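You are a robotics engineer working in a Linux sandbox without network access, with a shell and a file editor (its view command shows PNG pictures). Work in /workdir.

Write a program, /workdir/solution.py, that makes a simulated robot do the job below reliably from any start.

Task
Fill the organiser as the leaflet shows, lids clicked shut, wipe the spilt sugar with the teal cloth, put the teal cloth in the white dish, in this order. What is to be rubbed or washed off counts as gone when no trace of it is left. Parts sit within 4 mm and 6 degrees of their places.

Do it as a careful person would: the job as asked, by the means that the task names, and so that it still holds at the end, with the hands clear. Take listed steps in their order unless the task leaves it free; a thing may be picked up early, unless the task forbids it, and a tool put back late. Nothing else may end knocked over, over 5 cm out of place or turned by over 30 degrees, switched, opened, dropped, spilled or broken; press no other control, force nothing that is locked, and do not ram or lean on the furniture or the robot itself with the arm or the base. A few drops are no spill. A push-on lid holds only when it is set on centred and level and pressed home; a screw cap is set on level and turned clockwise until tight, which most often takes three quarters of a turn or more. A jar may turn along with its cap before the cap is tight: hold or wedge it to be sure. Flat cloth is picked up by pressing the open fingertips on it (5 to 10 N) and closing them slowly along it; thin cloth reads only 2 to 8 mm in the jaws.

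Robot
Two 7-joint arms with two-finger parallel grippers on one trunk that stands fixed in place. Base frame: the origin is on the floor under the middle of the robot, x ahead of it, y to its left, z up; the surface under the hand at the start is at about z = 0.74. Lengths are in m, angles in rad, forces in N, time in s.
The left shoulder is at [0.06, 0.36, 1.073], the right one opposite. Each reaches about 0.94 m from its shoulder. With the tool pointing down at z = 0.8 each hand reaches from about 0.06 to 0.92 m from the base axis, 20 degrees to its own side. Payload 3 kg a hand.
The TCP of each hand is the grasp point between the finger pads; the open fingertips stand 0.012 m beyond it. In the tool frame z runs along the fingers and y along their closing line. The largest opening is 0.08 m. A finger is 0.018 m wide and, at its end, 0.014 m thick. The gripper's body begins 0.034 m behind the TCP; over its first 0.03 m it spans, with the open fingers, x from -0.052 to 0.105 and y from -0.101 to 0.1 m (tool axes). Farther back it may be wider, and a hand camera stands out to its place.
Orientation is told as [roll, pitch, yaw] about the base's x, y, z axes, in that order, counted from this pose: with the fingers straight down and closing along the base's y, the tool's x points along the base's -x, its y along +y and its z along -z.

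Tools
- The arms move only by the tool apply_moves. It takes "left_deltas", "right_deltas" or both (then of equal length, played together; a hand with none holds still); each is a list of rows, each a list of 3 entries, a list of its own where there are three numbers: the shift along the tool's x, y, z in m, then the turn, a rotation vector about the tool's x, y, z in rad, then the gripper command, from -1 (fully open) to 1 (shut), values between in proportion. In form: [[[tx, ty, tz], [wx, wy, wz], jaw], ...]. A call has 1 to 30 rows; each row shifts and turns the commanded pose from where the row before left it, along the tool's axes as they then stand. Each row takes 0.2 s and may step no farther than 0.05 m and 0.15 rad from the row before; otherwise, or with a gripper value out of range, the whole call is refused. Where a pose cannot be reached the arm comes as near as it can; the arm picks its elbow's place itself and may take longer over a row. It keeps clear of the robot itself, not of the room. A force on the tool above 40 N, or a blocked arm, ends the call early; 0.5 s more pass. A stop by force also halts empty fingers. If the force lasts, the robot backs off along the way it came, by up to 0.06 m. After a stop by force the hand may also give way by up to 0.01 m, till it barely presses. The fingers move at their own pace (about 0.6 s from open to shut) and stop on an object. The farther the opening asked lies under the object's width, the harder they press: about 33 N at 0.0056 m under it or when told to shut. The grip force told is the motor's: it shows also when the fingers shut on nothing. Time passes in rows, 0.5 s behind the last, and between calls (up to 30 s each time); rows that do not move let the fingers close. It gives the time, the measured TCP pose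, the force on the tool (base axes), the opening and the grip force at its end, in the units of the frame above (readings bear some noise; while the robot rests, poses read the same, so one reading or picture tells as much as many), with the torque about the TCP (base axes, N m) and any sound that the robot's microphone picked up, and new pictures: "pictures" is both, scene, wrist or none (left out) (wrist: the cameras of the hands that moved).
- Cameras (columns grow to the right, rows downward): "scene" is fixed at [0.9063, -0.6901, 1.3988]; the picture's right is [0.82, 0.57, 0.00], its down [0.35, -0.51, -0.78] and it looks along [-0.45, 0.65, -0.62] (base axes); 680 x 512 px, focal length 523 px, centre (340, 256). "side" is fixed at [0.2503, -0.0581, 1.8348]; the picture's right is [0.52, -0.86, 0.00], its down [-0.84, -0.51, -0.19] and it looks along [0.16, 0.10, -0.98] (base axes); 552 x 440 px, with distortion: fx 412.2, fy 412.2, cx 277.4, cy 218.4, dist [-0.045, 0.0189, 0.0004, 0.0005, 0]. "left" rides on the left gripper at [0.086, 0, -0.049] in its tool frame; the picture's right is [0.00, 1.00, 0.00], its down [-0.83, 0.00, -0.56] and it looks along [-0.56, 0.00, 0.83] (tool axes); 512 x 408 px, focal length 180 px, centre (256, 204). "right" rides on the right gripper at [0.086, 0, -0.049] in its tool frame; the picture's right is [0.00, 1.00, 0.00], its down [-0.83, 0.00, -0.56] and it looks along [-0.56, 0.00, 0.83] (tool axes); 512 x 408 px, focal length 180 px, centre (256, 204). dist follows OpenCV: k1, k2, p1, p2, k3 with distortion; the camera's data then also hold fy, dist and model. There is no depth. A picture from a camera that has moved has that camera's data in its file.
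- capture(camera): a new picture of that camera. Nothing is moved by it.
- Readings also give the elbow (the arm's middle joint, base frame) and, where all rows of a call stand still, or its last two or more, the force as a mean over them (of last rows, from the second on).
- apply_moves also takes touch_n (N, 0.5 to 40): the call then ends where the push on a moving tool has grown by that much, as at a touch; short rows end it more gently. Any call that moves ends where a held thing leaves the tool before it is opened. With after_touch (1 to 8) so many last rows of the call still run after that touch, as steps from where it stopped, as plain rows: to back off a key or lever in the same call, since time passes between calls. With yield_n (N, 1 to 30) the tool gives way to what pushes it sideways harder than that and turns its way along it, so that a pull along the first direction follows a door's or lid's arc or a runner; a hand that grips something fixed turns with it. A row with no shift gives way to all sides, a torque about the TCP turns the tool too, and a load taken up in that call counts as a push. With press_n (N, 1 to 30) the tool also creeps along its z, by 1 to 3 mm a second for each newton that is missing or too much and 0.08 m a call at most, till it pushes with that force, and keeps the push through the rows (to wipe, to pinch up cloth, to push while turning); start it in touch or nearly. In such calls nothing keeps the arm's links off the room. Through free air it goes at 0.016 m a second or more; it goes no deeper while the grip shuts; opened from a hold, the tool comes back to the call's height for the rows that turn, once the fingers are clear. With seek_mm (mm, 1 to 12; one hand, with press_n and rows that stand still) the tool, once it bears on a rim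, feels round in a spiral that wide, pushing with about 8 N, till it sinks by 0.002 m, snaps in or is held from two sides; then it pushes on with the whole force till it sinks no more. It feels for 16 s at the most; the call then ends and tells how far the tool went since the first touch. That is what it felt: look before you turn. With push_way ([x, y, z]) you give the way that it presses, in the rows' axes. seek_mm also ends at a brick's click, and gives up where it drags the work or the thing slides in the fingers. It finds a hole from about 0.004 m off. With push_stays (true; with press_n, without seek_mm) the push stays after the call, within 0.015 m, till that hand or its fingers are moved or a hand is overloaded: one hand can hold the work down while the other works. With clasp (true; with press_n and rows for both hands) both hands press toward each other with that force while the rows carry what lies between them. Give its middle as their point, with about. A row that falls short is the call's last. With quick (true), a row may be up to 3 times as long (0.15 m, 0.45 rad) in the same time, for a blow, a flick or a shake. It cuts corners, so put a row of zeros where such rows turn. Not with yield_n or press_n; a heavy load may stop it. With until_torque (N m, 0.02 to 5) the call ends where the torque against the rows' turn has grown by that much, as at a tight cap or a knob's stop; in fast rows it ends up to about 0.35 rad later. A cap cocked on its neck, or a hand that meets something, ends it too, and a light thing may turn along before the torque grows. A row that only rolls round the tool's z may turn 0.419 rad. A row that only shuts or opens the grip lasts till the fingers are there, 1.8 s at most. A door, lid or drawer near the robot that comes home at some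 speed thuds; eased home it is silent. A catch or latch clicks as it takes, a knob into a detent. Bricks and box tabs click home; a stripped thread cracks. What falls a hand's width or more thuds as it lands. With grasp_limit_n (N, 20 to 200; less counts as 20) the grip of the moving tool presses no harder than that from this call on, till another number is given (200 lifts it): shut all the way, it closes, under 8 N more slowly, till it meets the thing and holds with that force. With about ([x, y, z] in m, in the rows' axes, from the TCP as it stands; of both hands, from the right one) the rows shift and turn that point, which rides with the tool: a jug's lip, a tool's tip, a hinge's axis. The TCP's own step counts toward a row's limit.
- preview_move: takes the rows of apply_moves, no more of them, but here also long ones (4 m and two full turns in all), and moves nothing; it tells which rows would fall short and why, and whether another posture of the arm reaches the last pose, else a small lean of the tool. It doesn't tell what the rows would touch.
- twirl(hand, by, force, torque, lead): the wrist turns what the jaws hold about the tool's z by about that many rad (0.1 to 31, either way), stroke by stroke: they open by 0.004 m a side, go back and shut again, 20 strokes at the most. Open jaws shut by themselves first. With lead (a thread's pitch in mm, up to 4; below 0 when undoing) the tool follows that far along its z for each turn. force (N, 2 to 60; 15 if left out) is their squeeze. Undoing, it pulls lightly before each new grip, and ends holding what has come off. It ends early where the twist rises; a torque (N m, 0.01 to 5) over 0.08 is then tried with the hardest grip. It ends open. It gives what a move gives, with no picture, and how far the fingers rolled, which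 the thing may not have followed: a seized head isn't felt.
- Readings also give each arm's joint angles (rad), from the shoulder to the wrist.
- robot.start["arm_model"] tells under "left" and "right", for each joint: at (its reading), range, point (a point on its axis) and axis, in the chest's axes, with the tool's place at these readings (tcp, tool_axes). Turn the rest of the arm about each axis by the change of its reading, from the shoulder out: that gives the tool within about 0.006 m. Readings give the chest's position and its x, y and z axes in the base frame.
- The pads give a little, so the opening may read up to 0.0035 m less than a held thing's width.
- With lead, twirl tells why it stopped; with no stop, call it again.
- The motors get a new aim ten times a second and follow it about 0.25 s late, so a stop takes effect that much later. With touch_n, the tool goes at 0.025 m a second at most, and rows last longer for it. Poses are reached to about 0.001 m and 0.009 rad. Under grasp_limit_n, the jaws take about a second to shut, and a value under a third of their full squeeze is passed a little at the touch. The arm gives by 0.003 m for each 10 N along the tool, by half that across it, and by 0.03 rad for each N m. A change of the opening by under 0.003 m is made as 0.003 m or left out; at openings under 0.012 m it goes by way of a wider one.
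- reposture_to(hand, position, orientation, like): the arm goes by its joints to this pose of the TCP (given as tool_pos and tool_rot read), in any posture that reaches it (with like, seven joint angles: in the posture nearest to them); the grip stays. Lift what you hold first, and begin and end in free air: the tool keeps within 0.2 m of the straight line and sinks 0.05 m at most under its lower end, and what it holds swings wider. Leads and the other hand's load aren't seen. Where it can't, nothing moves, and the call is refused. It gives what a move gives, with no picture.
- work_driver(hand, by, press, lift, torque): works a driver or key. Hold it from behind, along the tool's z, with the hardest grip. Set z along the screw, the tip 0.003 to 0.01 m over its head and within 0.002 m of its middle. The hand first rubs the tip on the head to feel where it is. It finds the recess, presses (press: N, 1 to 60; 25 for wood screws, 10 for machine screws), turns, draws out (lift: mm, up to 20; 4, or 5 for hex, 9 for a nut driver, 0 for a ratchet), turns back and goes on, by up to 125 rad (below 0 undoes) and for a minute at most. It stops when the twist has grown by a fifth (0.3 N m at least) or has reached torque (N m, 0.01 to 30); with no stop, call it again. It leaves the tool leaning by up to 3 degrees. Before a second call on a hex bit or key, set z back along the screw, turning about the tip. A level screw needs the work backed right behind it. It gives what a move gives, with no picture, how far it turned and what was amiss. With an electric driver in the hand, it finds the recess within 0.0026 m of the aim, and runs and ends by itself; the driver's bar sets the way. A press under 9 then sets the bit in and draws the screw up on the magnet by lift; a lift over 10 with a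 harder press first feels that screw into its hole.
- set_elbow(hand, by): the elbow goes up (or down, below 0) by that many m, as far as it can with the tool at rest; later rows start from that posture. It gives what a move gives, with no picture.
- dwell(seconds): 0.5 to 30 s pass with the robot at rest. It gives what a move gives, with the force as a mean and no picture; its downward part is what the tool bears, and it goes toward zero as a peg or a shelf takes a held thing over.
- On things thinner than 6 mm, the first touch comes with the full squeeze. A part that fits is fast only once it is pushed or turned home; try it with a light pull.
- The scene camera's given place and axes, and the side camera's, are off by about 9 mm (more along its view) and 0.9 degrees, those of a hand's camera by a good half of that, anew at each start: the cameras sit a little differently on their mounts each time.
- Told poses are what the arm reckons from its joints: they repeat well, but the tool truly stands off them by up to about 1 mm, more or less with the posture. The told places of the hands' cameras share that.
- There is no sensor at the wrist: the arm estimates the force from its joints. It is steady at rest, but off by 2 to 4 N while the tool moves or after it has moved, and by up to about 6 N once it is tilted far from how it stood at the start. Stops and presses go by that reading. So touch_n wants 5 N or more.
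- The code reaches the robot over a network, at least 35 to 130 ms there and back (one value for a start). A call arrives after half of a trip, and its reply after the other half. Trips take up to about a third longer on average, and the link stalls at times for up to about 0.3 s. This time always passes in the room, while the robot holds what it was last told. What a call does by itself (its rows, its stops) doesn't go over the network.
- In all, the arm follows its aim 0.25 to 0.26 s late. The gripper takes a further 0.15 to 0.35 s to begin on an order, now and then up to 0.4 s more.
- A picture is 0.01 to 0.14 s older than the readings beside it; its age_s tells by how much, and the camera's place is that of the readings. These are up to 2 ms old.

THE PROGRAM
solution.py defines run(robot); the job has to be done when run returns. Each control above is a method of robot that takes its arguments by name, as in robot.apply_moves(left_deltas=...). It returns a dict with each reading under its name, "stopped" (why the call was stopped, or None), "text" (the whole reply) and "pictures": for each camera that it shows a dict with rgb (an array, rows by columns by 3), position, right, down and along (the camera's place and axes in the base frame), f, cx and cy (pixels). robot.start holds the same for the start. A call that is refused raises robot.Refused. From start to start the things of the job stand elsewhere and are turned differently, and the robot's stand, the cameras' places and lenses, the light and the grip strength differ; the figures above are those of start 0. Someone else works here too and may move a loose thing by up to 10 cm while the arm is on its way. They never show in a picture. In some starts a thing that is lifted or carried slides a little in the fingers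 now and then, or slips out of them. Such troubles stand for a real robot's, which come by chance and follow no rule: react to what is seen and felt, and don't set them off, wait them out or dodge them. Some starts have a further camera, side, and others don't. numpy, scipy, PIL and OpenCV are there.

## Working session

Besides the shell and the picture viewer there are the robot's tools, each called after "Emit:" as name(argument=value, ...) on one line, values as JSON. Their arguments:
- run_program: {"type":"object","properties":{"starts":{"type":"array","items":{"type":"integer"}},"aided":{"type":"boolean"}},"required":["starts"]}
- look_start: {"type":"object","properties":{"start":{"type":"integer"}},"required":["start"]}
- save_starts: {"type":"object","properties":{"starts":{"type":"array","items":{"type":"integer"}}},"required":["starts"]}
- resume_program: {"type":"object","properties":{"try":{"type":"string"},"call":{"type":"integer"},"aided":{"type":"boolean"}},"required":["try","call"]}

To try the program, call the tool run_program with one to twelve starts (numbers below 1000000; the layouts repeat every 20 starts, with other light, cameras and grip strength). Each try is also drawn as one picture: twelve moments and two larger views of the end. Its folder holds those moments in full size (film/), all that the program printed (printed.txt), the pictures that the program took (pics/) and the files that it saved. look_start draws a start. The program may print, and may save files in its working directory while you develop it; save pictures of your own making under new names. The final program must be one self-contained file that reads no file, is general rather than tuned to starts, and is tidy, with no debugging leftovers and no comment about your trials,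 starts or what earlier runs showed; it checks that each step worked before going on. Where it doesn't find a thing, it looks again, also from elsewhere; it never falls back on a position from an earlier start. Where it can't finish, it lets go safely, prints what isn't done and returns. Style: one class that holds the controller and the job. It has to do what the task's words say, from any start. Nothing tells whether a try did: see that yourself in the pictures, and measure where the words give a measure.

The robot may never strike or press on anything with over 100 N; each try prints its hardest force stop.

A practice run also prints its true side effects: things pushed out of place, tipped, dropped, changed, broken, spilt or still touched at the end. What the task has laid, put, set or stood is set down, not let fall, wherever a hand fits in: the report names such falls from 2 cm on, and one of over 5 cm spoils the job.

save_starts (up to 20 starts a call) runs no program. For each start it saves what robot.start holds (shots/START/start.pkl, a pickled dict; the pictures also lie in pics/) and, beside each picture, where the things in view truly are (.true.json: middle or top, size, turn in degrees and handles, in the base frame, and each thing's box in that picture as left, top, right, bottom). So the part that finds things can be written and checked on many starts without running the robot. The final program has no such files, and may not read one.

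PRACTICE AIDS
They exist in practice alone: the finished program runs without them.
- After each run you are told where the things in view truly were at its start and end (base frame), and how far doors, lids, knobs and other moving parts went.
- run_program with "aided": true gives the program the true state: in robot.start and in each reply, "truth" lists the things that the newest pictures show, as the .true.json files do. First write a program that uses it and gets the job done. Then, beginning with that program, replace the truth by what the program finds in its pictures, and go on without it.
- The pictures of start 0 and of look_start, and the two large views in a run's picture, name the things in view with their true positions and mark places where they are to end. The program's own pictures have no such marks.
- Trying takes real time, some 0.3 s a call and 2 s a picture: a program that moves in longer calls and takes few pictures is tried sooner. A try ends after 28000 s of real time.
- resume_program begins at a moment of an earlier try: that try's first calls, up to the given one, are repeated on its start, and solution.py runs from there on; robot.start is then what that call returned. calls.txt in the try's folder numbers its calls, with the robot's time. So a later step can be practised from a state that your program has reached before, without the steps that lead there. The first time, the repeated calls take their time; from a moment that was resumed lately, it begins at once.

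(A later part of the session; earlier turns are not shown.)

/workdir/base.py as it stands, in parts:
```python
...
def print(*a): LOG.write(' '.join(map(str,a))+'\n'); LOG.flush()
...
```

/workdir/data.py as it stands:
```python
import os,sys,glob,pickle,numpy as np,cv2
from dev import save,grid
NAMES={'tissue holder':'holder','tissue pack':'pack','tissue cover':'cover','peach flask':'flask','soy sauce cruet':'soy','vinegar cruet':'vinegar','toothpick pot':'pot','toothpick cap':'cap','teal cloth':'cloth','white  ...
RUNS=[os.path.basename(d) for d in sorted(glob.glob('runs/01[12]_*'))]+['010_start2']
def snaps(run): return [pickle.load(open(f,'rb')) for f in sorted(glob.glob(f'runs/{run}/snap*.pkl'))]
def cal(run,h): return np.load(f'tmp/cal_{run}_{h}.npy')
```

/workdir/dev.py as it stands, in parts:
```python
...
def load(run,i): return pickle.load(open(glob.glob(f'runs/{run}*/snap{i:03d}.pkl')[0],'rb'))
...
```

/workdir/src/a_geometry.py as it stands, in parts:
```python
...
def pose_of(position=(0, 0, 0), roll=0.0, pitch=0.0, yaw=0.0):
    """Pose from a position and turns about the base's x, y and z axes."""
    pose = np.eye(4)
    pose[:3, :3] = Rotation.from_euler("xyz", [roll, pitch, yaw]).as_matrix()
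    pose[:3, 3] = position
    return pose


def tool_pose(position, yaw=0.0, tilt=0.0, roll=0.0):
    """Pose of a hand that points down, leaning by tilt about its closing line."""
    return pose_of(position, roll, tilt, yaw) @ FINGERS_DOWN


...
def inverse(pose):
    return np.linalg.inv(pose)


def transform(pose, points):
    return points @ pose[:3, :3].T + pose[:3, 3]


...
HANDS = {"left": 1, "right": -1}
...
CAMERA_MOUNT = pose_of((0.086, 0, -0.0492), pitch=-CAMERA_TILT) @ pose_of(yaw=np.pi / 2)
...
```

Emit:
run_program(starts=[64,65,66,67,70,76,78,79], aided=true)

```text
start 64: the program ran to its end; ended at 566 s after 295 calls; force stops 0; side effects: none; picture: runs/034_start64/film.png
truly, at the start (base frame, m): tissue holder middle [0.764, 0.077, 0.755], turned 94.0 degrees; tissue pack middle [0.463, 0.064, 0.763], turned 30.0 degrees; peach flask middle [0.456, -0.143, 0.8], turned 171.0 degrees; soy sauce cruet middle [0.428, -0.304, 0.783], turned -5.0 degrees; vinegar cruet middle [0.437, -0.059, 0.783], turned -16.0 degrees; toothpick pot middle [0.479, -0.47, 0.77], turned -23.0 degrees; tissue cover middle [0.634, 0.262, 0.762], turned -8.0 degrees; toothpick cap middle [0.552, -0.329, 0.752], turned -21.0 degrees; teal cloth middle [0.428, 0.241, 0.745], its own corners [[0.374, 0.293, 0.741], [0.371, 0.287, 0.744], [0.371, 0.286, 0.746], [0.379, 0.291, 0.749]], 28% lying open; spilt sugar middle [0.445, -0.1, 0.74], turned 90.0 degrees; white dish top [0.708, -0.378, 0.743], turned 84.0 degrees; white dish middle [0.708, -0.378, 0.748], turned -96.0 degrees; leaflet middle [0.913, -0.065, 0.873], turned -89.0 degrees
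truly, at the end (base frame, m): tissue holder middle [0.655, -0.031, 0.761], turned 90.0 degrees; tissue pack middle [0.655, -0.03, 0.773], turned 90.0 degrees; peach flask middle [0.654, -0.153, 0.806], turned 171.0 degrees; soy sauce cruet middle [0.58, 0.003, 0.789], turned -5.0 degrees; vinegar cruet middle [0.581, -0.075, 0.789], turned -16.0 degrees; toothpick pot middle [0.581, -0.152, 0.777], turned -73.0 degrees; tissue cover middle [0.655, -0.031, 0.784], turned -90.0 degrees; toothpick cap middle [0.581, -0.152, 0.802], turned 49.0 degrees; teal cloth middle [0.709, -0.381, 0.765], its own corners [[0.659, -0.401, 0.745], [0.662, -0.406, 0.748], [0.657, -0.408, 0.748], [0.66, -0.401, 0.75]], 16% lying open; spilt sugar middle [0.445, -0.1, 0.74], turned 90.0 degrees; white dish top [0.708, -0.378, 0.743], turned 84.0 degrees

start 65: the program ran to its end; ended at 508 s after 266 calls; force stops 0; side effects: none; picture: runs/034_start65/film.png
truly, at the start (base frame, m): tissue holder middle [0.828, 0.363, 0.755], turned -167.0 degrees; tissue pack middle [0.63, 0.187, 0.763], turned -105.0 degrees; peach flask middle [0.773, 0.214, 0.8], turned -60.0 degrees; soy sauce cruet middle [0.482, -0.013, 0.783], turned 171.0 degrees; vinegar cruet middle [0.524, -0.111, 0.783], turned -88.0 degrees; toothpick pot middle [0.732, -0.37, 0.77], turned 47.0 degrees; tissue cover middle [0.463, 0.114, 0.762], turned 90.0 degrees; toothpick cap middle [0.452, -0.17, 0.752], turned -152.0 degrees; teal cloth middle [0.528, 0.341, 0.745], its own corners [[0.474, 0.393, 0.741], [0.472, 0.387, 0.744], [0.471, 0.385, 0.746], [0.479, 0.391, 0.749]], 28% lying open; spilt sugar middle [0.545, 0.0, 0.74], turned 90.0 degrees; white dish top [0.669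, -0.199, 0.743], turned -98.0 degrees; white dish middle [0.669, -0.199, 0.748], turned 82.0 degrees; leaflet middle [0.957, 0.071, 0.873], turned -85.0 degrees
truly, at the end (base frame, m): tissue holder middle [0.755, 0.068, 0.761], turned -90.0 degrees; tissue pack middle [0.755, 0.067, 0.773], turned -90.0 degrees; peach flask middle [0.754, -0.053, 0.806], turned -60.0 degrees; soy sauce cruet middle [0.68, 0.102, 0.789], turned 171.0 degrees; vinegar cruet middle [0.68, 0.025, 0.789], turned -88.0 degrees; toothpick pot middle [0.681, -0.053, 0.777], turned 150.0 degrees; tissue cover middle [0.755, 0.068, 0.784], turned 90.0 degrees; toothpick cap middle [0.681, -0.053, 0.802], turned -98.0 degrees; teal cloth middle [0.671, -0.208, 0.756], its own corners [[0.682, -0.141, 0.745], [0.67, -0.144, 0.749], [0.668, -0.144, 0.752], [0.673, -0.147, 0.754]], 24% lying open; spilt sugar middle [0.545, 0.0, 0.74], turned 90.0 degrees; white dish top [0.669, -0.199, 0.743], turned -98.0 degrees

start 66: the program ran to its end; ended at 552 s after 297 calls; force stops 0; side effects: none; picture: runs/034_start66/film.png
truly, at the start (base frame, m): tissue holder middle [0.8, 0.067, 0.755], turned -28.0 degrees; tissue pack middle [0.579, -0.055, 0.763], turned 26.0 degrees; peach flask middle [0.553, -0.427, 0.8], turned -62.0 degrees; soy sauce cruet middle [0.6, 0.029, 0.783], turned 105.0 degrees; vinegar cruet middle [0.59, -0.349, 0.783], turned -105.0 degrees; toothpick pot middle [0.495, -0.555, 0.77], turned -143.0 degrees; tissue cover middle [0.65, 0.162, 0.762], turned -87.0 degrees; toothpick cap middle [0.53, -0.147, 0.752], turned 131.0 degrees; teal cloth middle [0.528, 0.191, 0.745], its own corners [[0.474, 0.243, 0.741], [0.471,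 0.237, 0.744], [0.471, 0.236, 0.746], [0.479, 0.241, 0.749]], 28% lying open; spilt sugar middle [0.545, -0.15, 0.74], turned 90.0 degrees; white dish top [0.762, -0.44, 0.743], turned 79.0 degrees; white dish middle [0.762, -0.44, 0.748], turned -101.0 degrees; leaflet middle [1.004, -0.066, 0.873], turned -87.0 degrees
truly, at the end (base frame, m): tissue holder middle [0.755, -0.081, 0.761], turned -90.0 degrees; tissue pack middle [0.755, -0.082, 0.773], turned 90.0 degrees; peach flask middle [0.755, -0.202, 0.806], turned -62.0 degrees; soy sauce cruet middle [0.68, -0.047, 0.789], turned 105.0 degrees; vinegar cruet middle [0.681, -0.125, 0.789], turned -85.0 degrees; toothpick pot middle [0.681, -0.203, 0.777], turned -174.0 degrees; tissue cover middle [0.755, -0.081, 0.784], turned -90.0 degrees; toothpick cap middle [0.681, -0.203, 0.803], turned -174.0 degrees; teal cloth middle [0.761, -0.439, 0.759], its own corners [[0.707, -0.447, 0.749], [0.698, -0.443, 0.757], [0.698, -0.443, 0.76], [0.702, -0.437, 0.76]], 19% lying open; spilt sugar middle [0.545, -0.15, 0.74], turned 90.0 degrees; white dish top [0.762, -0.44, 0.743], turned 79.0 degrees

start 67: the program ran to its end; ended at 558 s after 296 calls; force stops 0; side effects: none; picture: runs/034_start67/film.png
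truly, at the start (base frame, m): tissue holder middle [0.741, 0.189, 0.755], turned -73.0 degrees; tissue pack middle [0.475, 0.114, 0.763], turned 113.0 degrees; peach flask middle [0.55, -0.016, 0.8], turned 125.0 degrees; soy sauce cruet middle [0.459, -0.067, 0.783], turned 76.0 degrees; vinegar cruet middle [0.454, -0.17, 0.783], turned 115.0 degrees; toothpick pot middle [0.487, -0.335, 0.77], turned 22.0 degrees; tissue cover middle [0.619, 0.18, 0.762], turned -113.0 degrees; toothpick cap middle [0.445, 0.004, 0.752], turned -28.0 degrees; teal cloth middle [0.478, 0.291, 0.745], its own corners [[0.424, 0.343, 0.741], [0.421, 0.337, 0.744], [0.421, 0.336, 0.746], [0.429, 0.341, 0.749]], 28% lying open; spilt sugar middle [0.495, -0.05, 0.74], turned 90.0 degrees; white dish top [0.648, -0.296, 0.743], turned -89.0 degrees; white dish middle [0.648, -0.296, 0.748], turned 91.0 degrees
truly, at the end (base frame, m): tissue holder middle [0.705, 0.018, 0.761], turned -90.0 degrees; tissue pack middle [0.705, 0.018, 0.773], turned 91.0 degrees; peach flask middle [0.704, -0.102, 0.806], turned 125.0 degrees; soy sauce cruet middle [0.63, 0.054, 0.789], turned 76.0 degrees; vinegar cruet middle [0.63, -0.024, 0.789], turned 115.0 degrees; toothpick pot middle [0.631, -0.102, 0.777], turned 83.0 degrees; tissue cover middle [0.705, 0.018, 0.784], turned -90.0 degrees; toothpick cap middle [0.631, -0.102, 0.802], turned 3.0 degrees; teal cloth middle [0.64, -0.301, 0.766], its own corners [[0.6, -0.32, 0.745], [0.583, -0.307, 0.745], [0.58, -0.312, 0.749], [0.582, -0.305, 0.75]], 16% lying open; spilt sugar middle [0.495, -0.05, 0.74], turned 90.0 degrees

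start 70: the program ran to its end; ended at 508 s after 276 calls; force stops 0; side effects: none; picture: runs/034_start70/film.png
truly, at the start (base frame, m): tissue holder middle [0.592, 0.346, 0.755], turned 142.0 degrees; tissue pack middle [0.332, 0.044, 0.763], turned -24.0 degrees; peach flask middle [0.416, -0.165, 0.8], turned 97.0 degrees; soy sauce cruet middle [0.501, -0.12, 0.783], turned 150.0 degrees; vinegar cruet middle [0.262, -0.046, 0.783], turned 57.0 degrees; toothpick pot middle [0.297, -0.13, 0.77], turned 87.0 degrees; tissue cover middle [0.396, 0.184, 0.762], turned -76.0 degrees; toothpick cap middle [0.317, -0.324, 0.752], turned -111.0 degrees; teal cloth middle [0.328, 0.341, 0.745], its own corners [[0.274, 0.393, 0.741], [0.271, 0.387, 0.744], [0.271, 0.386, 0.746], [0.279, 0.391, 0.749]], 28% lying open; spilt sugar middle [0.345, 0.0, 0.74], turned 90.0 degrees; white dish top [0.473, -0.367, 0.743], turned -10.0 degrees; white dish middle [0.473, -0.367, 0.748], turned 170.0 degrees; leaflet middle [0.701, -0.001, 0.873], turned -96.0 degrees
truly, at the end (base frame, m): tissue holder middle [0.555, 0.067, 0.761], turned 90.0 degrees; tissue pack middle [0.555, 0.067, 0.773], turned 90.0 degrees; peach flask middle [0.554, -0.052, 0.806], turned 96.0 degrees; soy sauce cruet middle [0.48, 0.103, 0.789], turned 150.0 degrees; vinegar cruet middle [0.481, 0.025, 0.789], turned 57.0 degrees; toothpick pot middle [0.481, -0.053, 0.777], turned 77.0 degrees; tissue cover middle [0.555, 0.067, 0.784], turned -90.0 degrees; toothpick cap middle [0.481, -0.053, 0.802], turned 9.0 degrees; teal cloth middle [0.473, -0.369, 0.754], its own corners [[0.46, -0.437, 0.745], [0.46, -0.432, 0.748], [0.461, -0.432, 0.75], [0.454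, -0.428, 0.752]], 24% lying open; spilt sugar middle [0.345, 0.0, 0.74], turned 90.0 degrees; white dish top [0.473, -0.367, 0.743], turned -10.0 degrees; brush comb middle [0.41, -0.815, 0.751], turned -90.0 degrees; white dish middle [0.473, -0.367, 0.748], turned 170.0 degrees

start 76: the program ran to its end; ended at 501 s after 286 calls; force stops 0; side effects: none; picture: runs/034_start76/film.png
truly, at the start (base frame, m): tissue holder middle [0.74, 0.212, 0.755], turned 128.0 degrees; tissue pack middle [0.468, 0.125, 0.763], turned -128.0 degrees; peach flask middle [0.43, -0.052, 0.8], turned 62.0 degrees; soy sauce cruet middle [0.439, -0.214, 0.783], turned -28.0 degrees; vinegar cruet middle [0.383, -0.133, 0.783], turned -157.0 degrees; toothpick pot middle [0.537, -0.26, 0.77], turned -169.0 degrees; tissue cover middle [0.583, 0.282, 0.762], turned 14.0 degrees; toothpick cap middle [0.587, -0.173, 0.752], turned -23.0 degrees; teal cloth middle [0.428, 0.291, 0.745], its own corners [[0.374, 0.343, 0.741], [0.371, 0.337, 0.744], [0.371, 0.336, 0.746], [0.379, 0.341, 0.749]], 28% lying open; spilt sugar middle [0.445, -0.05, 0.74], turned 90.0 degrees; white dish top [0.712, -0.374, 0.743], turned 112.0 degrees; white dish middle [0.712, -0.374, 0.748], turned -68.0 degrees; leaflet middle [0.923, 0.005, 0.873], turned -89.0 degrees
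truly, at the end (base frame, m): tissue holder middle [0.655, 0.017, 0.761], turned 90.0 degrees; tissue pack middle [0.655, 0.018, 0.773], turned -89.0 degrees; peach flask middle [0.654, -0.103, 0.806], turned 62.0 degrees; soy sauce cruet middle [0.581, 0.053, 0.789], turned -28.0 degrees; vinegar cruet middle [0.58, -0.025, 0.789], turned -157.0 degrees; toothpick pot middle [0.58, -0.104, 0.777], turned -149.0 degrees; tissue cover middle [0.655, 0.017, 0.784], turned 90.0 degrees; toothpick cap middle [0.58, -0.104, 0.802], turned -83.0 degrees; teal cloth middle [0.71, -0.389, 0.759], its own corners [[0.646, -0.377, 0.746], [0.648, -0.38, 0.748], [0.646, -0.384, 0.749], [0.65, -0.377, 0.752]], 22% lying open; spilt sugar middle [0.445, -0.05, 0.74], turned 90.0 degrees; white dish top [0.712, -0.374, 0.743], turned 112.0 degrees

start 78: the program ran to its end; ended at 478 s after 266 calls; force stops 0; side effects: none; picture: runs/034_start78/film.png
truly, at the start (base frame, m): tissue holder middle [0.614, 0.256, 0.755], turned 68.0 degrees; tissue pack middle [0.448, 0.108, 0.763], turned -71.0 degrees; peach flask middle [0.299, -0.004, 0.8], turned 177.0 degrees; soy sauce cruet middle [0.387, -0.068, 0.783], turned -97.0 degrees; vinegar cruet middle [0.364, 0.162, 0.783], turned -136.0 degrees; toothpick pot middle [0.377, -0.389, 0.77], turned 149.0 degrees; tissue cover middle [0.503, 0.374, 0.762], turned 95.0 degrees; toothpick cap middle [0.345, -0.19, 0.752], turned 74.0 degrees; teal cloth middle [0.378, 0.291, 0.745], its own corners [[0.324, 0.343, 0.741], [0.321, 0.337, 0.744], [0.321, 0.336, 0.746], [0.329, 0.341, 0.749]], 28% lying open; spilt sugar middle [0.395, -0.05, 0.74], turned 90.0 degrees; white dish top [0.584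, -0.294, 0.743], turned 111.0 degrees; white dish middle [0.584, -0.294, 0.748], turned -69.0 degrees; leaflet middle [0.831, 0.015, 0.873], turned -96.0 degrees
truly, at the end (base frame, m): tissue holder middle [0.605, 0.018, 0.761], turned 90.0 degrees; tissue pack middle [0.605, 0.018, 0.773], turned -91.0 degrees; peach flask middle [0.604, -0.104, 0.806], turned 176.0 degrees; soy sauce cruet middle [0.531, 0.054, 0.789], turned -97.0 degrees; vinegar cruet middle [0.531, -0.025, 0.789], turned -136.0 degrees; toothpick pot middle [0.531, -0.104, 0.777], turned 48.0 degrees; tissue cover middle [0.605, 0.018, 0.784], turned 90.0 degrees; toothpick cap middle [0.531, -0.104, 0.802], turned 53.0 degrees; teal cloth middle [0.597, -0.301, 0.752], its own corners [[0.618, -0.242, 0.745], [0.618, -0.233, 0.748], [0.617, -0.231, 0.75], [0.624, -0.236, 0.752]], 27% lying open; spilt sugar middle [0.395, -0.05, 0.74], turned 90.0 degrees; white dish top [0.584, -0.294, 0.743], turned 111.0 degrees

start 79: the program ran to its end; ended at 538 s after 295 calls; force stops 0; side effects: none; picture: runs/034_start79/film.png
truly, at the start (base frame, m): tissue holder middle [0.623, 0.222, 0.755], turned 101.0 degrees; tissue pack middle [0.401, 0.047, 0.763], turned -18.0 degrees; peach flask middle [0.371, -0.125, 0.8], turned -163.0 degrees; soy sauce cruet middle [0.494, -0.238, 0.783], turned 71.0 degrees; vinegar cruet middle [0.38, -0.03, 0.783], turned 94.0 degrees; toothpick pot middle [0.38, -0.364, 0.77], turned 18.0 degrees; tissue cover middle [0.53, 0.239, 0.762], turned -90.0 degrees; toothpick cap middle [0.451, -0.062, 0.752], turned -155.0 degrees; teal cloth middle [0.378, 0.291, 0.745], its own corners [[0.324, 0.343, 0.741], [0.322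, 0.337, 0.744], [0.321, 0.335, 0.746], [0.329, 0.341, 0.749]], 28% lying open; spilt sugar middle [0.395, -0.05, 0.74], turned 90.0 degrees; white dish top [0.573, -0.388, 0.743], turned 85.0 degrees; white dish middle [0.573, -0.388, 0.748], turned -95.0 degrees; leaflet middle [0.826, -0.085, 0.873], turned -78.0 degrees
truly, at the end (base frame, m): tissue holder middle [0.605, 0.017, 0.761], turned 90.0 degrees; tissue pack middle [0.605, 0.017, 0.773], turned -90.0 degrees; peach flask middle [0.604, -0.104, 0.806], turned -163.0 degrees; soy sauce cruet middle [0.529, 0.054, 0.789], turned 71.0 degrees; vinegar cruet middle [0.53, -0.026, 0.789], turned 94.0 degrees; toothpick pot middle [0.531, -0.104, 0.777], turned -82.0 degrees; tissue cover middle [0.605, 0.017, 0.784], turned -90.0 degrees; toothpick cap middle [0.531, -0.104, 0.802], turned -115.0 degrees; teal cloth middle [0.569, -0.392, 0.764], its own corners [[0.516, -0.401, 0.745], [0.519, -0.406, 0.747], [0.512, -0.404, 0.753], [0.514, -0.397, 0.755]], 17% lying open; spilt sugar middle [0.395, -0.05, 0.74], turned 90.0 degrees; white dish top [0.573, -0.388, 0.743], turned 85.0 degrees
```

```bash
cd /workdir; python an3.py 034; grep -h "preview" runs/034*/log.txt | cut -c1-200; tail -5 runs/034_start66/calls.txt; cat runs/034_start66/printed.txt; grep -n -A14 "> press_home cap" runs/034_start66/log.txt | cut -c1-220
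```

```text
== 034_start64  
== 034_start65  
   pot: SEEK_MM@177/51 
   cap: SEEK_MM@196/56
== 034_start66  
   cover: approach!@91/29 
   cap: approach!@208/59
== 034_start67  
   pot: slid[-3.9 0.0 12.1]@179/51 SEEK_MM@181/51
== 034_start70  
== 034_start76  
== 034_start78  
== 034_start79  
293 541.2 s apply_moves
294 544.2 s apply_moves
295 546.6 s apply_moves
296 546.7 s capture
297 552.4 s apply_moves
405:> press_home cap
406- < choose list135 plan(('cap', 'right', 'press')  c0.3 20/0>20/0 [680.1 -203.7 826.5])  cpu 0.0
407- #237  right=22 t 438.4 [680.0 -203.8 846.1] [-0.1 -0.1 20.1] F [-1.2 -0.7 0.0] w 0.0 q3 -0.12  
408- #238  right=4 t 439.8 [680.2 -203.8 829.5] [-0.1 -0.1 20.1] F [-0.4 -1.7 0.9] w 0.0 q3 -0.12  
409- #239  touch_n=12 right=25 t 442.8 [681.0 -203.6 827.0] [-0.1 -0.1 20.1] F [-0.6 -1.8 1.5] w 0.0 q3 -0.12 STOP 
410- #240  right=2 t 443.8 [680.1 -204.1 829.0] [0.2 0.3 20.1] F [-1.3 -1.2 -0.8] w 0.0 q3 -0.11  
411- #241  touch_n=22 right=24 t 447.5 [680.9 -203.3 827.2] [0.1 0.0 20.1] F [-0.1 -0.9 2.5] w 0.0 q3 -0.11 STOP ['heard: snap']
412- #242  right=4 t 448.9 [679.5 -203.6 876.8] [0.1 0.0 20.1] F [-0.6 -1.8 -0.1] w 0.0 q3 -0.12  
413-< press_home  True  cpu 0.3
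414-> inspect_organiser
415- #243  right=12 t 451.9 [708.5 -116.7 934.7] [0.1 17.1 -32.0] F [-1.5 -0.2 -1.5] w 0.0 q3 -0.15  
416- #244 pic 69 right
417- #245  right=12 t 455.1 [706.0 -130.3 935.8] [-0.1 17.5 19.5] F [-0.8 0.3 -1.1] w 0.0 q3 -0.07  
418- #246 pic 70 right
419- #247  right=12 t 458.4 [715.8 -138.2 935.2] [-0.1 16.9 71.1] F [-2.3 0.3 -0.2] w 0.0 q3 0.00  
```

View /workdir/runs/034_start67/film.png

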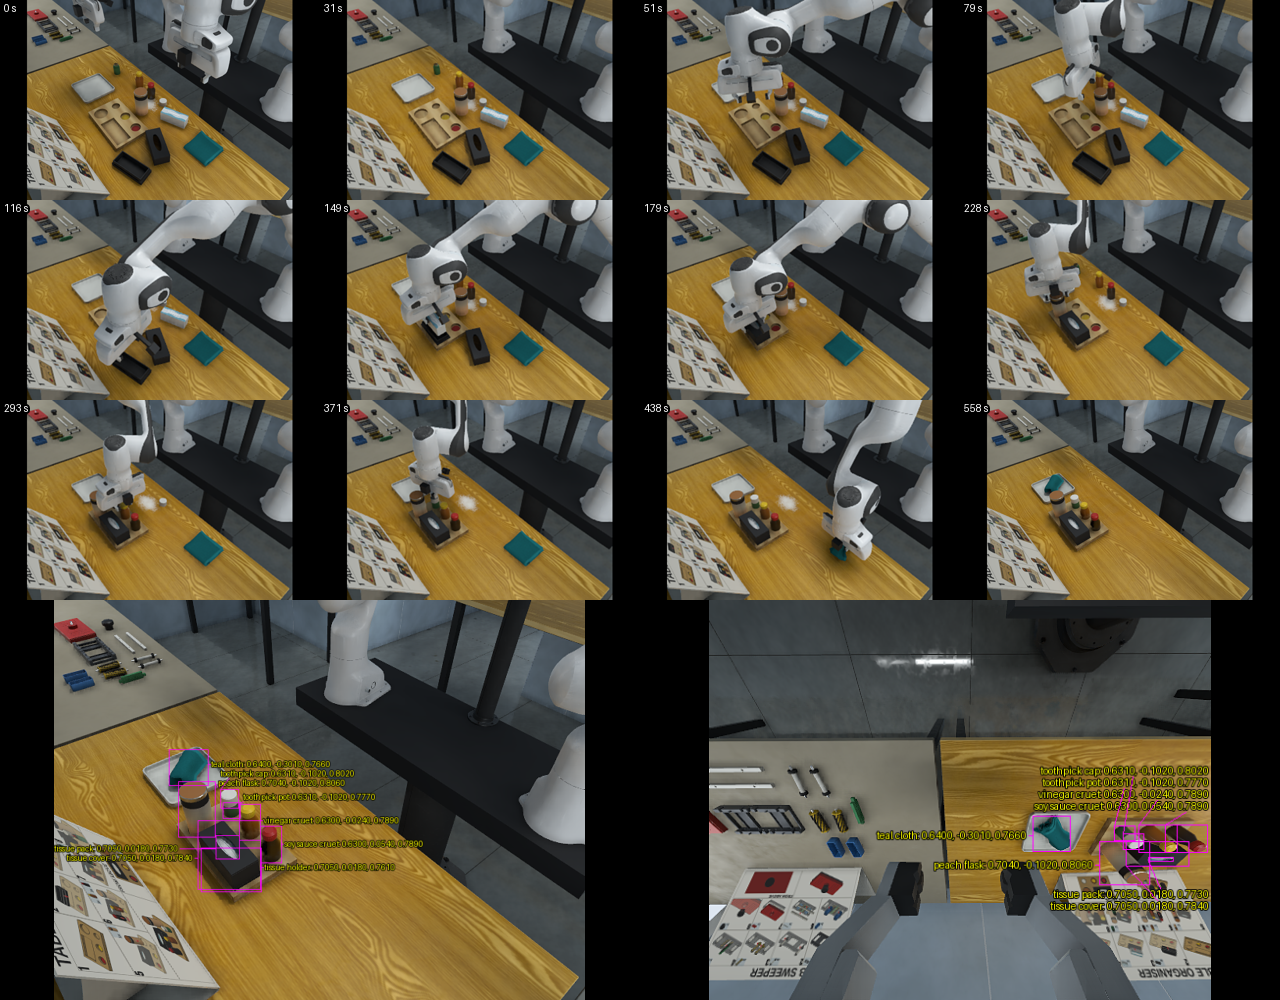

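```bash
cd /workdir && awk '/^ *#168 /,/^ *#202 /' runs/034_start65/log.txt | grep -v "pic " | cut -c1-260 | head -60; echo; grep -B6 -A3 "approach  FAIL" runs/034_start66/log.txt | cut -c1-200
```

```text
  fit approach pot ev 1.02 moved [0.2 0.1 0.0] err[0.1 -0.0 0.5]
  fit approach pot ev 1.07 moved [0.1 0.0 0.0] err[0.0 -0.0 0.5]
  #170  touch_n=7 right=9 t 302.6 [731.8 -370.5 787.6] [0.1 18.1 60.2] F [-0.6 -1.1 -0.2] w 0.0579 q3 0.35  
 < approach  True  cpu 0.4
 > grasp plan(('pot', 'right', 8) seat c2.7 60/18>130/18 [678.9 -51.9 789.2])
  #171  grasp_limit_n=40 right=1 t 304.4 [732.6 -370.6 787.5] [0.0 17.7 60.2] F [-0.4 -1.2 -0.3] w 0.0326 q3 0.35  
  fit grasp pot ev 0.97 moved [-0.2 -0.4 0.6] err[-0.8 0.5 0.1]
 < grasp  True  cpu 0.1
 > set_down . 0.011999999999999999
  #174  right=20 t 309.5 [680.3 -51.2 820.6] [-0.1 17.8 129.7] F [-1.1 3.7 -3.3] w 0.0326 q3 0.59  
  < measure_hold . None err[0.0 -0.4 -0.6] cpu 0.2
  #176  touch_n=7 right=16 t 313.9 [680.0 -52.3 793.5] [0.0 17.8 130.2] F [-0.7 3.5 -1.4] w 0.0326 q3 0.56 STOP 
  #177  press_n=10 seek_mm=4 push_way=3 right=3 t 331.1 [678.9 -51.3 793.0] [0.2 18.2 133.6] F [0.9 -3.1 5.5] w 0.0326 q3 0.54  ['the right tool went since the first touch: [-0.0012, 0.0006, -0.0006]']
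 < set_down  True  cpu 0.4
 > release .
  #178  right=1 t 332.6 [678.8 -51.3 793.0] [0.3 18.3 133.7] F [-0.8 2.8 -2.7] w 0.0464 q3 0.54  
  #179  right=4 t 334.0 [677.4 -48.5 796.9] [-0.2 17.7 133.5] F [-1.3 2.0 -2.3] w 0.0464 q3 0.55  
  fit release pot ev 1.10 moved [-0.2 1.0 0.0] err[-0.6 0.3 -0.5]
  fit <genexpr> pot ev 0.64 moved [0.2 0.2 0.0] err[-0.2 -0.5 7.5]
  #181  right=4 t 335.8 [677.5 -48.5 846.8] [-0.2 17.7 133.5] F [-0.6 0.0 -1.7] w 0.0464 q3 0.59  
 < release  True  cpu 0.2
< bring_on  None RESULT err[-0.4 -0.7 -0.5] cpu 1.8
> bring_on cap
 < choose list420 plan(('cap', 'right', 8) seat c0.9 90/18>140/18 [678.8 -52.0 810.5])  cpu 0.0
 > approach plan(('cap', 'right', 8) seat c0.9 90/18>140/18 [678.8 -52.0 810.5])
  #184  right=17 t 341.0 [450.1 -168.0 869.9] [0.0 18.4 90.1] F [-0.1 3.8 -1.0] w 0.0595 q3 0.70  
  fit approach cap ev 0.96 moved [0.7 0.2 0.0] err[-0.3 0.5 0.0]
  fit approach cap ev 0.96 moved [0.7 0.2 0.0] err[-0.3 0.5 0.0]
  #186  right=3 t 342.6 [452.4 -168.3 790.2] [0.0 17.7 89.7] F [-0.1 2.0 0.7] w 0.0595 q3 0.56  
  fit approach cap ev 0.99 moved [-0.0 -0.2 0.0] err[-0.3 0.3 0.0]
  fit approach cap ev 1.10 moved [0.0 -0.1 0.0] err[-0.3 0.4 0.0]
  #189  touch_n=7 right=8 t 345.5 [451.7 -169.6 765.1] [0.3 18.1 90.3] F [-0.4 3.2 -0.3] w 0.0595 q3 0.51  
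 < approach  True  cpu 0.3
 > grasp plan(('cap', 'right', 8) seat c0.9 90/18>140/18 [678.8 -52.0 810.5])
  #190  grasp_limit_n=40 right=1 t 347.4 [451.7 -169.6 765.2] [0.3 18.1 90.3] F [-0.3 3.2 -0.3] w 0.0339 q3 0.51  
  fit grasp cap ev 0.83 moved [0.0 -0.8 1.7] err[-0.2 -0.4 1.7]
 < grasp  True  cpu 0.1
 > set_down . 0.017
  #193  right=18 t 352.1 [678.1 -51.4 848.6] [0.0 18.1 140.0] F [0.5 2.7 0.8] w 0.0339 q3 0.62  
  < measure_hold . None err[-0.7 0.8 -0.7] HOLD CHANGED[-0.2 -0.0 0.7] cpu 0.1
  #195  touch_n=7 right=19 t 357.4 [679.5 -52.0 816.1] [0.3 18.2 140.6] F [1.0 1.5 -0.6] w 0.0339 q3 0.58 STOP 
  #196  press_n=10 seek_mm=4 push_way=3 right=3 t 374.4 [678.6 -53.9 815.2] [-0.1 18.4 140.5] F [1.4 3.2 7.6] w 0.0336 q3 0.56  ['the right tool went since the first touch: [-0.0004, -0.0018, -0.0008]']
 < set_down  True  cpu 0.4
 > release .
  #197  right=1 t 376.1 [679.0 -54.1 815.4] [-0.1 18.4 140.6] F [-0.3 1.7 -0.4] w 0.0467 q3 0.56  
  #198  right=3 t 377.3 [676.9 -56.2 818.4] [0.4 18.4 140.2] F [-2.0 0.9 -1.9] w 0.0467 q3 0.56  
  fit release cap ev 0.72 moved [-0.4 -1.9 0.0] err[-1.1 0.3 -0.5]
  #200  right=4 t 379.1 [676.6 -56.2 868.5] [0.4 18.4 140.2] F [1.1 1.7 -0.8] w 0.0467 q3 0.61  
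 < release  True  cpu 0.2
< bring_on  None RESULT err[-0.4 1.3 -0.5] cpu 1.8
> press_home cap
 < choose list199 plan(('cap', 'right', 'press')  c0.3 20/0>20/0 [678.9 -53.7 826.5])  cpu 0.0
 #203  right=22 t 384.7 [679.8 -53.6 846.4] [0.2 0.2 20.2] F [-1.8 1.8 -0.8] w 0.0 q3 0.40  
 #204  right=4 t 386.1 [678.3 -53.6 829.8] [-0.3 0.0 20.2] F [-0.5 2.7 -1.0] w 0.0 q3 0.39  
 #205  touch_n=12 right=25 t 389.1 [679.8 -52.9 827.4] [0.2 -0.1 19.8] F [-0.6 1.0 -1.0] w 0.0 q3 0.39 STOP 
 #206  right=2 t 390.2 [678.3 -54.1 828.6] [0.2 -0.1 19.8] F [-0.7 1.6 -2.6] w 0.0 q3 0.39  
 #207  touch_n=22 right=24 t 394.3 [679.9 -53.3 826.0] [-0.1 0.0 20.3] F [-1.4 1.1 -0.2] w 0.0 q3 0.38 STOP ['heard: snap']
 #208  right=4 t 395.7 [678.9 -53.8 876.5] [-0.1 0.0 20.3] F [-0.3 1.3 -1.8] w 0.0 q3 0.41  
< press_home  True  cpu 0.4
> inspect_organiser

  #89 pic 28 right
  fit approach cover ev 0.93 moved [-0.3 0.5 0.0] err[-0.2 0.9 -0.2][-0.4]
  fit approach cover ev 0.93 moved [-0.3 0.5 0.0] err[-0.2 0.9 -0.2][-0.4]
  #90  right=4 t 192.0 [650.3 161.6 809.2] [-0.1 -18.1 92.8] F [-2.5 0.0 -0.9] w 0.08 q3 2.47  
  #91 pic 29 right
  fit approach cover ev 0.52 moved [-0.6 0.1 0.0] err[-0.8 1.0 -0.2][0.4]
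 < approach  FAIL  cpu 0.3
 > let_go
 < let_go  None  cpu 0.0
 > locate cover
--
> bring_on cap
 < choose list375 plan(('cap', 'right', 8) seat c0.9 90/18>140/18 [679.3 -202.4 810.5])  cpu 0.0
 > approach plan(('cap', 'right', 8) seat c0.9 90/18>140/18 [679.3 -202.4 810.5])
  #207  right=14 t 387.3 [531.7 -145.2 870.2] [0.0 18.4 90.1] F [-1.4 -1.3 1.1] w 0.0587 q3 0.11  
  #208 pic 59 right
  fit approach cap ev 0.40 moved [-0.7 0.1 0.0] err[0.4 0.5 0.0]
 < approach  FAIL  cpu 0.1
 > let_go
 < let_go  None  cpu 0.0
 > locate cap
```

```bash
cd /workdir && cat > tmp/mount.py <<'E'
exec(open('src/a_geometry.py').read())
import pickle,glob,sys
for d in sorted(sum([glob.glob(f'runs/{p}*') for p in sys.argv[1:]],[])):
    f=open(d+'/rec.pkl','rb'); out={h:[] for h in HANDS}; last=None
    while True:
        try: name,k,r=pickle.load(f)
        except EOFError: break
        if 'left_tool_pos' in r: last=r
        if name=='capture':
            h=k['camera']; p=r['pictures'][h]; ro,ti,ya=last[h+'_tool_rot']; T=tool_pose(last[h+'_tool_pos'],ya,ti,ro)
            told=pose_of(p['position']); told[:3,:3]=Rotation.from_matrix(np.column_stack([p['right'],p['down'],p['along']])).as_matrix()
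            E=inverse(T)@told@inverse(CAMERA_MOUNT); out[h].append(np.r_[E[:3,3]*1000,Rotation.from_matrix(E[:3,:3]).as_rotvec()*57.3])
    print(d[5:],*[(h[0],np.mean(v,0).round(1).tolist(),float(np.std(v,0)[:3].max().round(1))) for h,v in out.items()])
E
python tmp/mount.py 034 033 032
```

```text
032_start48 ('l', [-0.2, -0.3, 0.0, 0.0, -0.0, 0.1], 0.7) ('r', [0.0, 0.2, -0.0, -0.1, 0.1, 0.0], 0.3)
032_start49 ('l', [0.3, -0.2, 0.2, -0.0, 0.0, -0.0], 0.5) ('r', [-0.3, 0.1, -0.2, -0.0, -0.0, -0.0], 0.3)
032_start50 ('l', [-0.1, -0.3, 0.1, -0.0, -0.0, 0.0], 0.6) ('r', [0.1, 0.2, -0.2, -0.0, -0.0, 0.0], 0.3)
032_start51 ('l', [0.1, -0.4, 0.2, 0.0, -0.0, 0.0], 0.4) ('r', [-0.2, 0.1, -0.0, -0.0, 0.0, 0.0], 0.2)
032_start52 ('l', [-0.6, -0.2, -0.0, -0.0, -0.0, 0.0], 0.6) ('r', [0.2, 0.3, -0.2, 0.0, 0.0, -0.0], 0.3)
032_start53 ('l', [0.4, 0.3, 0.1, 0.0, 0.0, -0.1], 0.6) ('r', [-0.2, -0.1, -0.2, -0.0, 0.0, -0.0], 0.2)
032_start54 ('l', [0.4, 0.2, 0.2, -0.0, 0.0, -0.0], 0.7) ('r', [-0.1, -0.2, -0.3, 0.0, -0.0, -0.0], 0.3)
032_start55 ('l', [-0.2, 0.4, 0.0, 0.0, -0.0, -0.0], 0.5) ('r', [0.2, -0.2, -0.1, 0.0, 0.0, -0.0], 0.3)
033_start56 ('l', [-0.0, -0.1, 0.9, 0.0, 0.0, -0.1], 0.6) ('r', [-0.2, 0.2, -0.2, -0.0, 0.0, -0.1], 0.2)
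033_start57 ('l', [-0.5, 0.0, 0.0, -0.0, -0.0, 0.1], 0.6) ('r', [0.3, -0.0, -0.0, 0.0, -0.0, 0.1], 0.3)
033_start58 ('l', [-0.4, -0.2, 0.0, 0.0, -0.0, 0.0], 0.5) ('r', [0.2, 0.0, -0.0, 0.0, 0.0, 0.0], 0.3)
033_start59 ('l', [-0.3, 0.1, 0.0, -0.0, -0.0, -0.0], 0.5) ('r', [0.1, 0.1, -0.0, 0.1, -0.0, -0.0], 0.2)
033_start60 ('l', [0.5, 0.0, 0.2, 0.0, 0.0, -0.0], 0.8) ('r', [-0.0, -0.0, -0.2, -0.0, -0.0, -0.0], 0.3)
033_start61 ('l', [0.1, 0.5, 0.1, 0.0, -0.0, -0.1], 0.6) ('r', [0.1, -0.2, -0.2, 0.0, -0.0, -0.1], 0.3)
033_start62 ('l', [0.3, 0.1, 0.1, -0.0, -0.0, 0.0], 0.5) ('r', [-0.1, -0.1, -0.1, -0.0, -0.0, 0.0], 0.2)
033_start63 ('l', [0.3, 0.2, 0.2, -0.0, 0.0, -0.0], 0.7) ('r', [-0.1, -0.0, -0.2, -0.0, -0.0, -0.0], 0.3)
034_start64 ('l', [0.4, -0.0, 0.2, -0.0, 0.0, 0.0], 0.5) ('r', [-0.2, 0.0, -0.1, -0.0, -0.0, 0.0], 0.3)
034_start65 ('l', [0.2, -0.3, 0.2, 0.0, -0.0, -0.0], 0.4) ('r', [-2.7, 0.1, 3.8, 0.0, -0.0, -0.0], 0.2)
034_start66 ('l', [-0.3, 0.5, 0.1, -0.0, -0.0, 0.1], 0.6) ('r', [0.1, -0.4, -0.2, 0.0, -0.0, 0.1], 0.3)
034_start67 ('l', [1.8, -0.4, 1.2, -0.0, 0.0, -0.0], 0.6) ('r', [-0.2, 0.3, -0.3, -0.0, -0.0, -0.1], 0.3)
034_start70 ('l', [-0.0, 0.3, 0.1, 0.0, -0.0, -0.1], 0.4) ('r', [0.2, -0.1, 0.0, 0.0, 0.1, -0.1], 0.2)
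034_start76 ('l', [0.1, -0.5, 0.0, 0.0, -0.0, -0.0], 0.6) ('r', [-0.0, 0.3, -0.3, 0.0, -0.0, -0.0], 0.3)
034_start78 ('l', [-0.5, 0.0, 0.1, 0.0, -0.1, 0.1], 0.5) ('r', [0.2, 0.0, -0.0, 0.0, 0.1, 0.1], 0.2)
034_start79 ('l', [0.9, 0.1, 0.5, -0.0, -0.1, 0.1], 0.6) ('r', [-0.1, -0.4, -0.2, 0.1, -0.0, 0.1], 0.3)
```

```bash
cd /workdir && python tmp/mount.py 023 024 025 031 2>/dev/null | python -c "
import sys,re,ast
for l in sys.stdin:
    for h,v in re.findall(r\"\('(.)', (\[.*?\])\",l):
        v=ast.literal_eval(v.replace('nan','0'))
        if max(map(abs,v[:3]))>0.75 or max(map(abs,v[3:]))>0.2: print(l.split()[0],h,v)
"; grep -n "make_view\|correct_view\|corrections" *.py src/*.py tmp/*.py | grep -v "^solution\|^tmp/final\|fallback" | cut -c1-170; cat rp.py
```

```text
rp.py:28:            j=Job(s.robot()); j.survey(); pickle.dump((j.corrections,j.scene,j.table,j.table_colours),open(cache,'wb'))
rp.py:45:        return make_view(p.hand,pic,np.median(c/c[:,1:2],0)*(t if t is not None else c[-1])[1],p.reading[p.hand+'_grip_width'],s.corr[p.hand])
vt.py:12:    return [make_view(S[i]['cam'],S[i],W[S[i]['cam']]*table_colour(S[i]['rgb'])[1],S[i]['state'][S[i]['cam']+'_grip_width'],corr and corr[S[i]['cam']]) for i in 
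src/b_vision.py:52:def make_view(hand, picture, balance, opening, correction):
src/b_vision.py:62:    correct_view(view, correction)
src/b_vision.py:66:def correct_view(view, correction):
src/d_job.py:33:        self.corrections = dict.fromkeys(HANDS)
src/d_job.py:189:        view = make_view(self.hand, picture, balance, self.width(), self.corrections[self.hand])
src/d_job.py:241:            correct_view(view, None)
src/d_job.py:247:                correct_view(view, correction)
src/d_job.py:250:        self.scene, self.corrections[hand] = scene, correction
src/spy.py:60:        if name=='calibrate' and r: C=self.corrections[a[0]]; ex=f3(C[:3,3])+f3(Rotation.from_matrix(C[:3,:3]).as_rotvec(),57.3)+terr('tray',self.scene['tra
tmp/t3.py:14:            for v in W: correct_view(v,C)
tmp/t3.py:16:    for v in V: correct_view(v,corr[v.hand])
import os,sys,glob,pickle,time
exec(''.join(open(f'src/{f}.py').read() for f in('a_geometry','b_vision','c_planning','d_job')))
from dev import save,grid
from data import NAMES
np.set_printoptions(suppress=True,precision=2,linewidth=200)
def vec(P): return np.r_[P[:3,3]*1000,np.degrees(Rotation.from_matrix(P[:3,:3]).as_rotvec())]
def draw(v,scene,names=None,k=2,crop=None):
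    im=cv2.resize(np.clip(v.image*(0.6+0.4*v.clear[...,None])*1.2,0,255).astype(np.uint8),None,fx=k,fy=k,interpolation=cv2.INTER_CUBIC)
    for n in (scene if names is None else names):
        e,ch=visible_edges(v,n,scene)
        for p,c in zip(project(v,transform(scene[n],e[:,0])),ch): cv2.circle(im,tuple(np.round(((p+0.5)*k-0.5)*16).astype(int)),8,(0,255,0) if c>=0 else (255,0,255),-1,cv2.LINE_AA,4)
    if crop:
        p=project(v,transform(scene[crop[0]],SHAPES[crop[0]].centre)); im=cv2.getRectSubPix(im,(crop[1],crop[2]),tuple(float(x) for x in np.clip(p*k,0,(512*k,408*k))))
    return im
class Run:
    def __init__(s,name):
        s.dir=glob.glob(f'runs/{name}')[0]; s.calls=[]; s.pics=[]; truth={}; last=None
        with open(s.dir+'/rec.pkl','rb') as f:
            while True:
                try: c=pickle.load(f)
                except EOFError: break
                s.calls.append(c)
                truth={**truth,**{NAMES[t['name']]:t for t in c[2].get('truth') or [] if 'centre' in t and t['name'] in NAMES}}
                if 'left_tool_pos' in c[2]: last=c[2]
                if c[0]=='capture': s.pics.append(SimpleNamespace(hand=c[1]['camera'],pic=c[2]['pictures'][c[1]['camera']],truth=truth,reading=last,call=len(s.calls)-1))
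        cache=s.dir+'/survey.pkl'
        if not os.path.exists(cache):
            j=Job(s.robot()); j.survey(); pickle.dump((j.corrections,j.scene,j.table,j.table_colours),open(cache,'wb'))
        s.corr,s.scene0,s.table,s.colours=pickle.load(open(cache,'rb'))
    def picture(s,p): return {**p,'rgb':cv2.imdecode(p['rgb'],1)}
    def robot(s):
        it=iter(s.calls[1:]); run=s
        class R:
            Refused=KeyError; start=s.calls[0][2]
            def __getattr__(r,name):
                def call(**k):
                    while True:
                        n,_,d=next(it)
                        if n==name: return {**d,'pictures':{c:run.picture(p) for c,p in d['pictures'].items()}}
                return call
        return R()
    def rgb(s,i): return s.picture(s.pics[i].pic)['rgb']
    def view(s,i):
        p=s.pics[i]; pic=s.picture(p.pic); c=np.array(s.colours[p.hand]); t=table_colour(pic['rgb'])
        return make_view(p.hand,pic,np.median(c/c[:,1:2],0)*(t if t is not None else c[-1])[1],p.reading[p.hand+'_grip_width'],s.corr[p.hand])
    def scene(s,i):
        out=dict(s.scene0)
        for n,t in s.pics[i].truth.items():
            if n in PARTS or n=='dish':
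                if (t.get('tilt') or 0)<3: out[n]=pose_of((*t['centre'][:2],t['centre'][2]-t['size'][2]/2),yaw=np.radians(t.get('yaw',0)))
                else: out.pop(n,None)
        return out
```

```bash
cd /workdir && python tmp/mount.py 024 031 2>&1 | cut -c1-130; python - <<'E'
exec(open('/workdir/src/a_geometry.py').read())
import pickle,glob
for k in range(20):
    r=pickle.load(open(f'/workdir/shots/{k}/start.pkl','rb')); o=[]
    for h in HANDS:
        p=r['pictures'][h]; ro,ti,ya=r[h+'_tool_rot']; T=tool_pose(r[h+'_tool_pos'],ya,ti,ro)
        o.append((transform(inverse(T),np.array(p['position']))-CAMERA_MOUNT[:3,3])*1000)
    if np.abs(o).max()>0.7: print(k,np.round(o,1).tolist())
E
```

```text
024_start10 ('l', [-0.2, -0.4, 0.1, -0.0, 0.0, -0.0], 0.7) ('r', [-0.0, 0.3, -0.3, 0.0, -0.1, -0.0], 0.3)
024_start12 ('l', [-0.3, -0.3, 0.1, 0.0, -0.0, -0.0], 0.6) ('r', [0.2, 0.3, -0.1, 0.0, 0.0, -0.0], 0.3)
024_start13 ('l', [0.4, 0.0, 0.1, -0.0, -0.0, -0.0], 0.7) ('r', [-0.3, -0.0, -0.2, 0.0, -0.0, -0.0], 0.3)
024_start14 ('l', [-0.3, -0.2, 0.1, 0.0, -0.1, -0.0], 0.5) ('r', [0.1, 0.0, -0.0, 0.1, -0.0, 0.0], 0.2)
024_start18 ('l', [-0.2, -0.4, 0.1, 0.1, -0.0, -0.0], 0.5) ('r', [0.0, 0.2, 0.0, -0.1, 0.1, -0.0], 0.3)
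024_start2 ('l', [-0.1, -0.1, 0.3, -0.0, 0.0, -0.1], 0.4) ('r', [-0.0, 0.3, -0.2, -0.0, -0.1, -0.1], 0.3)
024_start4 ('l', [-0.5, -0.0, 0.1, 0.0, 0.0, 0.1], 0.5) ('r', [0.3, -0.2, -0.1, -0.0, 0.0, 0.1], 0.3)
024_start5 ('l', [-0.1, 0.5, 0.1, -0.1, -0.0, 0.0], 0.5) ('r', [0.1, -0.2, -0.1, 0.0, -0.1, 0.0], 0.2)
031_start40 ('l', [0.2, -0.3, 0.1, 0.0, -0.0, -0.1], 0.6) ('r', [-0.2, 0.2, -0.2, 0.0, -0.0, -0.1], 0.3)
031_start41 ('l', [0.2, -0.2, 0.1, 0.0, -0.0, -0.0], 0.4) ('r', [-0.1, 0.1, -0.1, 0.0, -0.0, -0.0], 0.2)
031_start42 ('l', [0.4, 0.3, 0.2, -0.0, -0.0, 0.0], 0.5) ('r', [-0.1, -0.1, -0.2, -0.0, -0.0, 0.0], 0.3)
031_start43 ('l', [-0.4, 0.1, -0.1, 0.0, -0.0, -0.0], 0.7) ('r', [0.2, 0.0, -0.1, 0.0, 0.0, -0.0], 0.4)
031_start44 ('l', [-0.3, 0.2, 0.2, -0.1, 0.0, 0.0], 0.4) ('r', [0.1, -0.0, -0.2, -0.0, -0.1, 0.0], 0.2)
031_start45 ('l', [-0.1, -0.3, 0.1, 0.0, 0.0, -0.0], 0.4) ('r', [-0.1, 0.2, 0.0, -0.0, -0.0, -0.0], 0.4)
031_start46 ('l', [0.3, -0.1, 0.2, 0.0, 0.0, 0.0], 0.6) ('r', [-0.2, -0.0, -0.0, -0.0, 0.0, 0.0], 0.3)
031_start47 ('l', [-0.3, 0.2, 0.1, -0.0, 0.0, 0.0], 0.6) ('r', [0.3, 0.1, -0.1, -0.0, -0.0, 0.0], 0.2)
0 [[-0.3, 0.9, 0.1], [-0.5, -0.1, -0.2]]
8 [[-0.8, 0.0, 0.3], [0.1, -0.3, -0.1]]
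9 [[0.7, -0.7, -0.1], [0.4, 0.3, -0.2]]
10 [[0.9, -0.2, 0.1], [0.3, 0.5, -0.1]]
11 [[-0.5, 0.7, 0.2], [-0.4, 0.2, 0.0]]
15 [[0.4, 0.6, 0.1], [-1.0, 0.1, 0.4]]
16 [[-0.3, -0.7, 0.2], [0.4, -0.1, -0.1]]
17 [[-0.0, 1.2, 0.2], [-0.7, 0.3, -0.1]]
```

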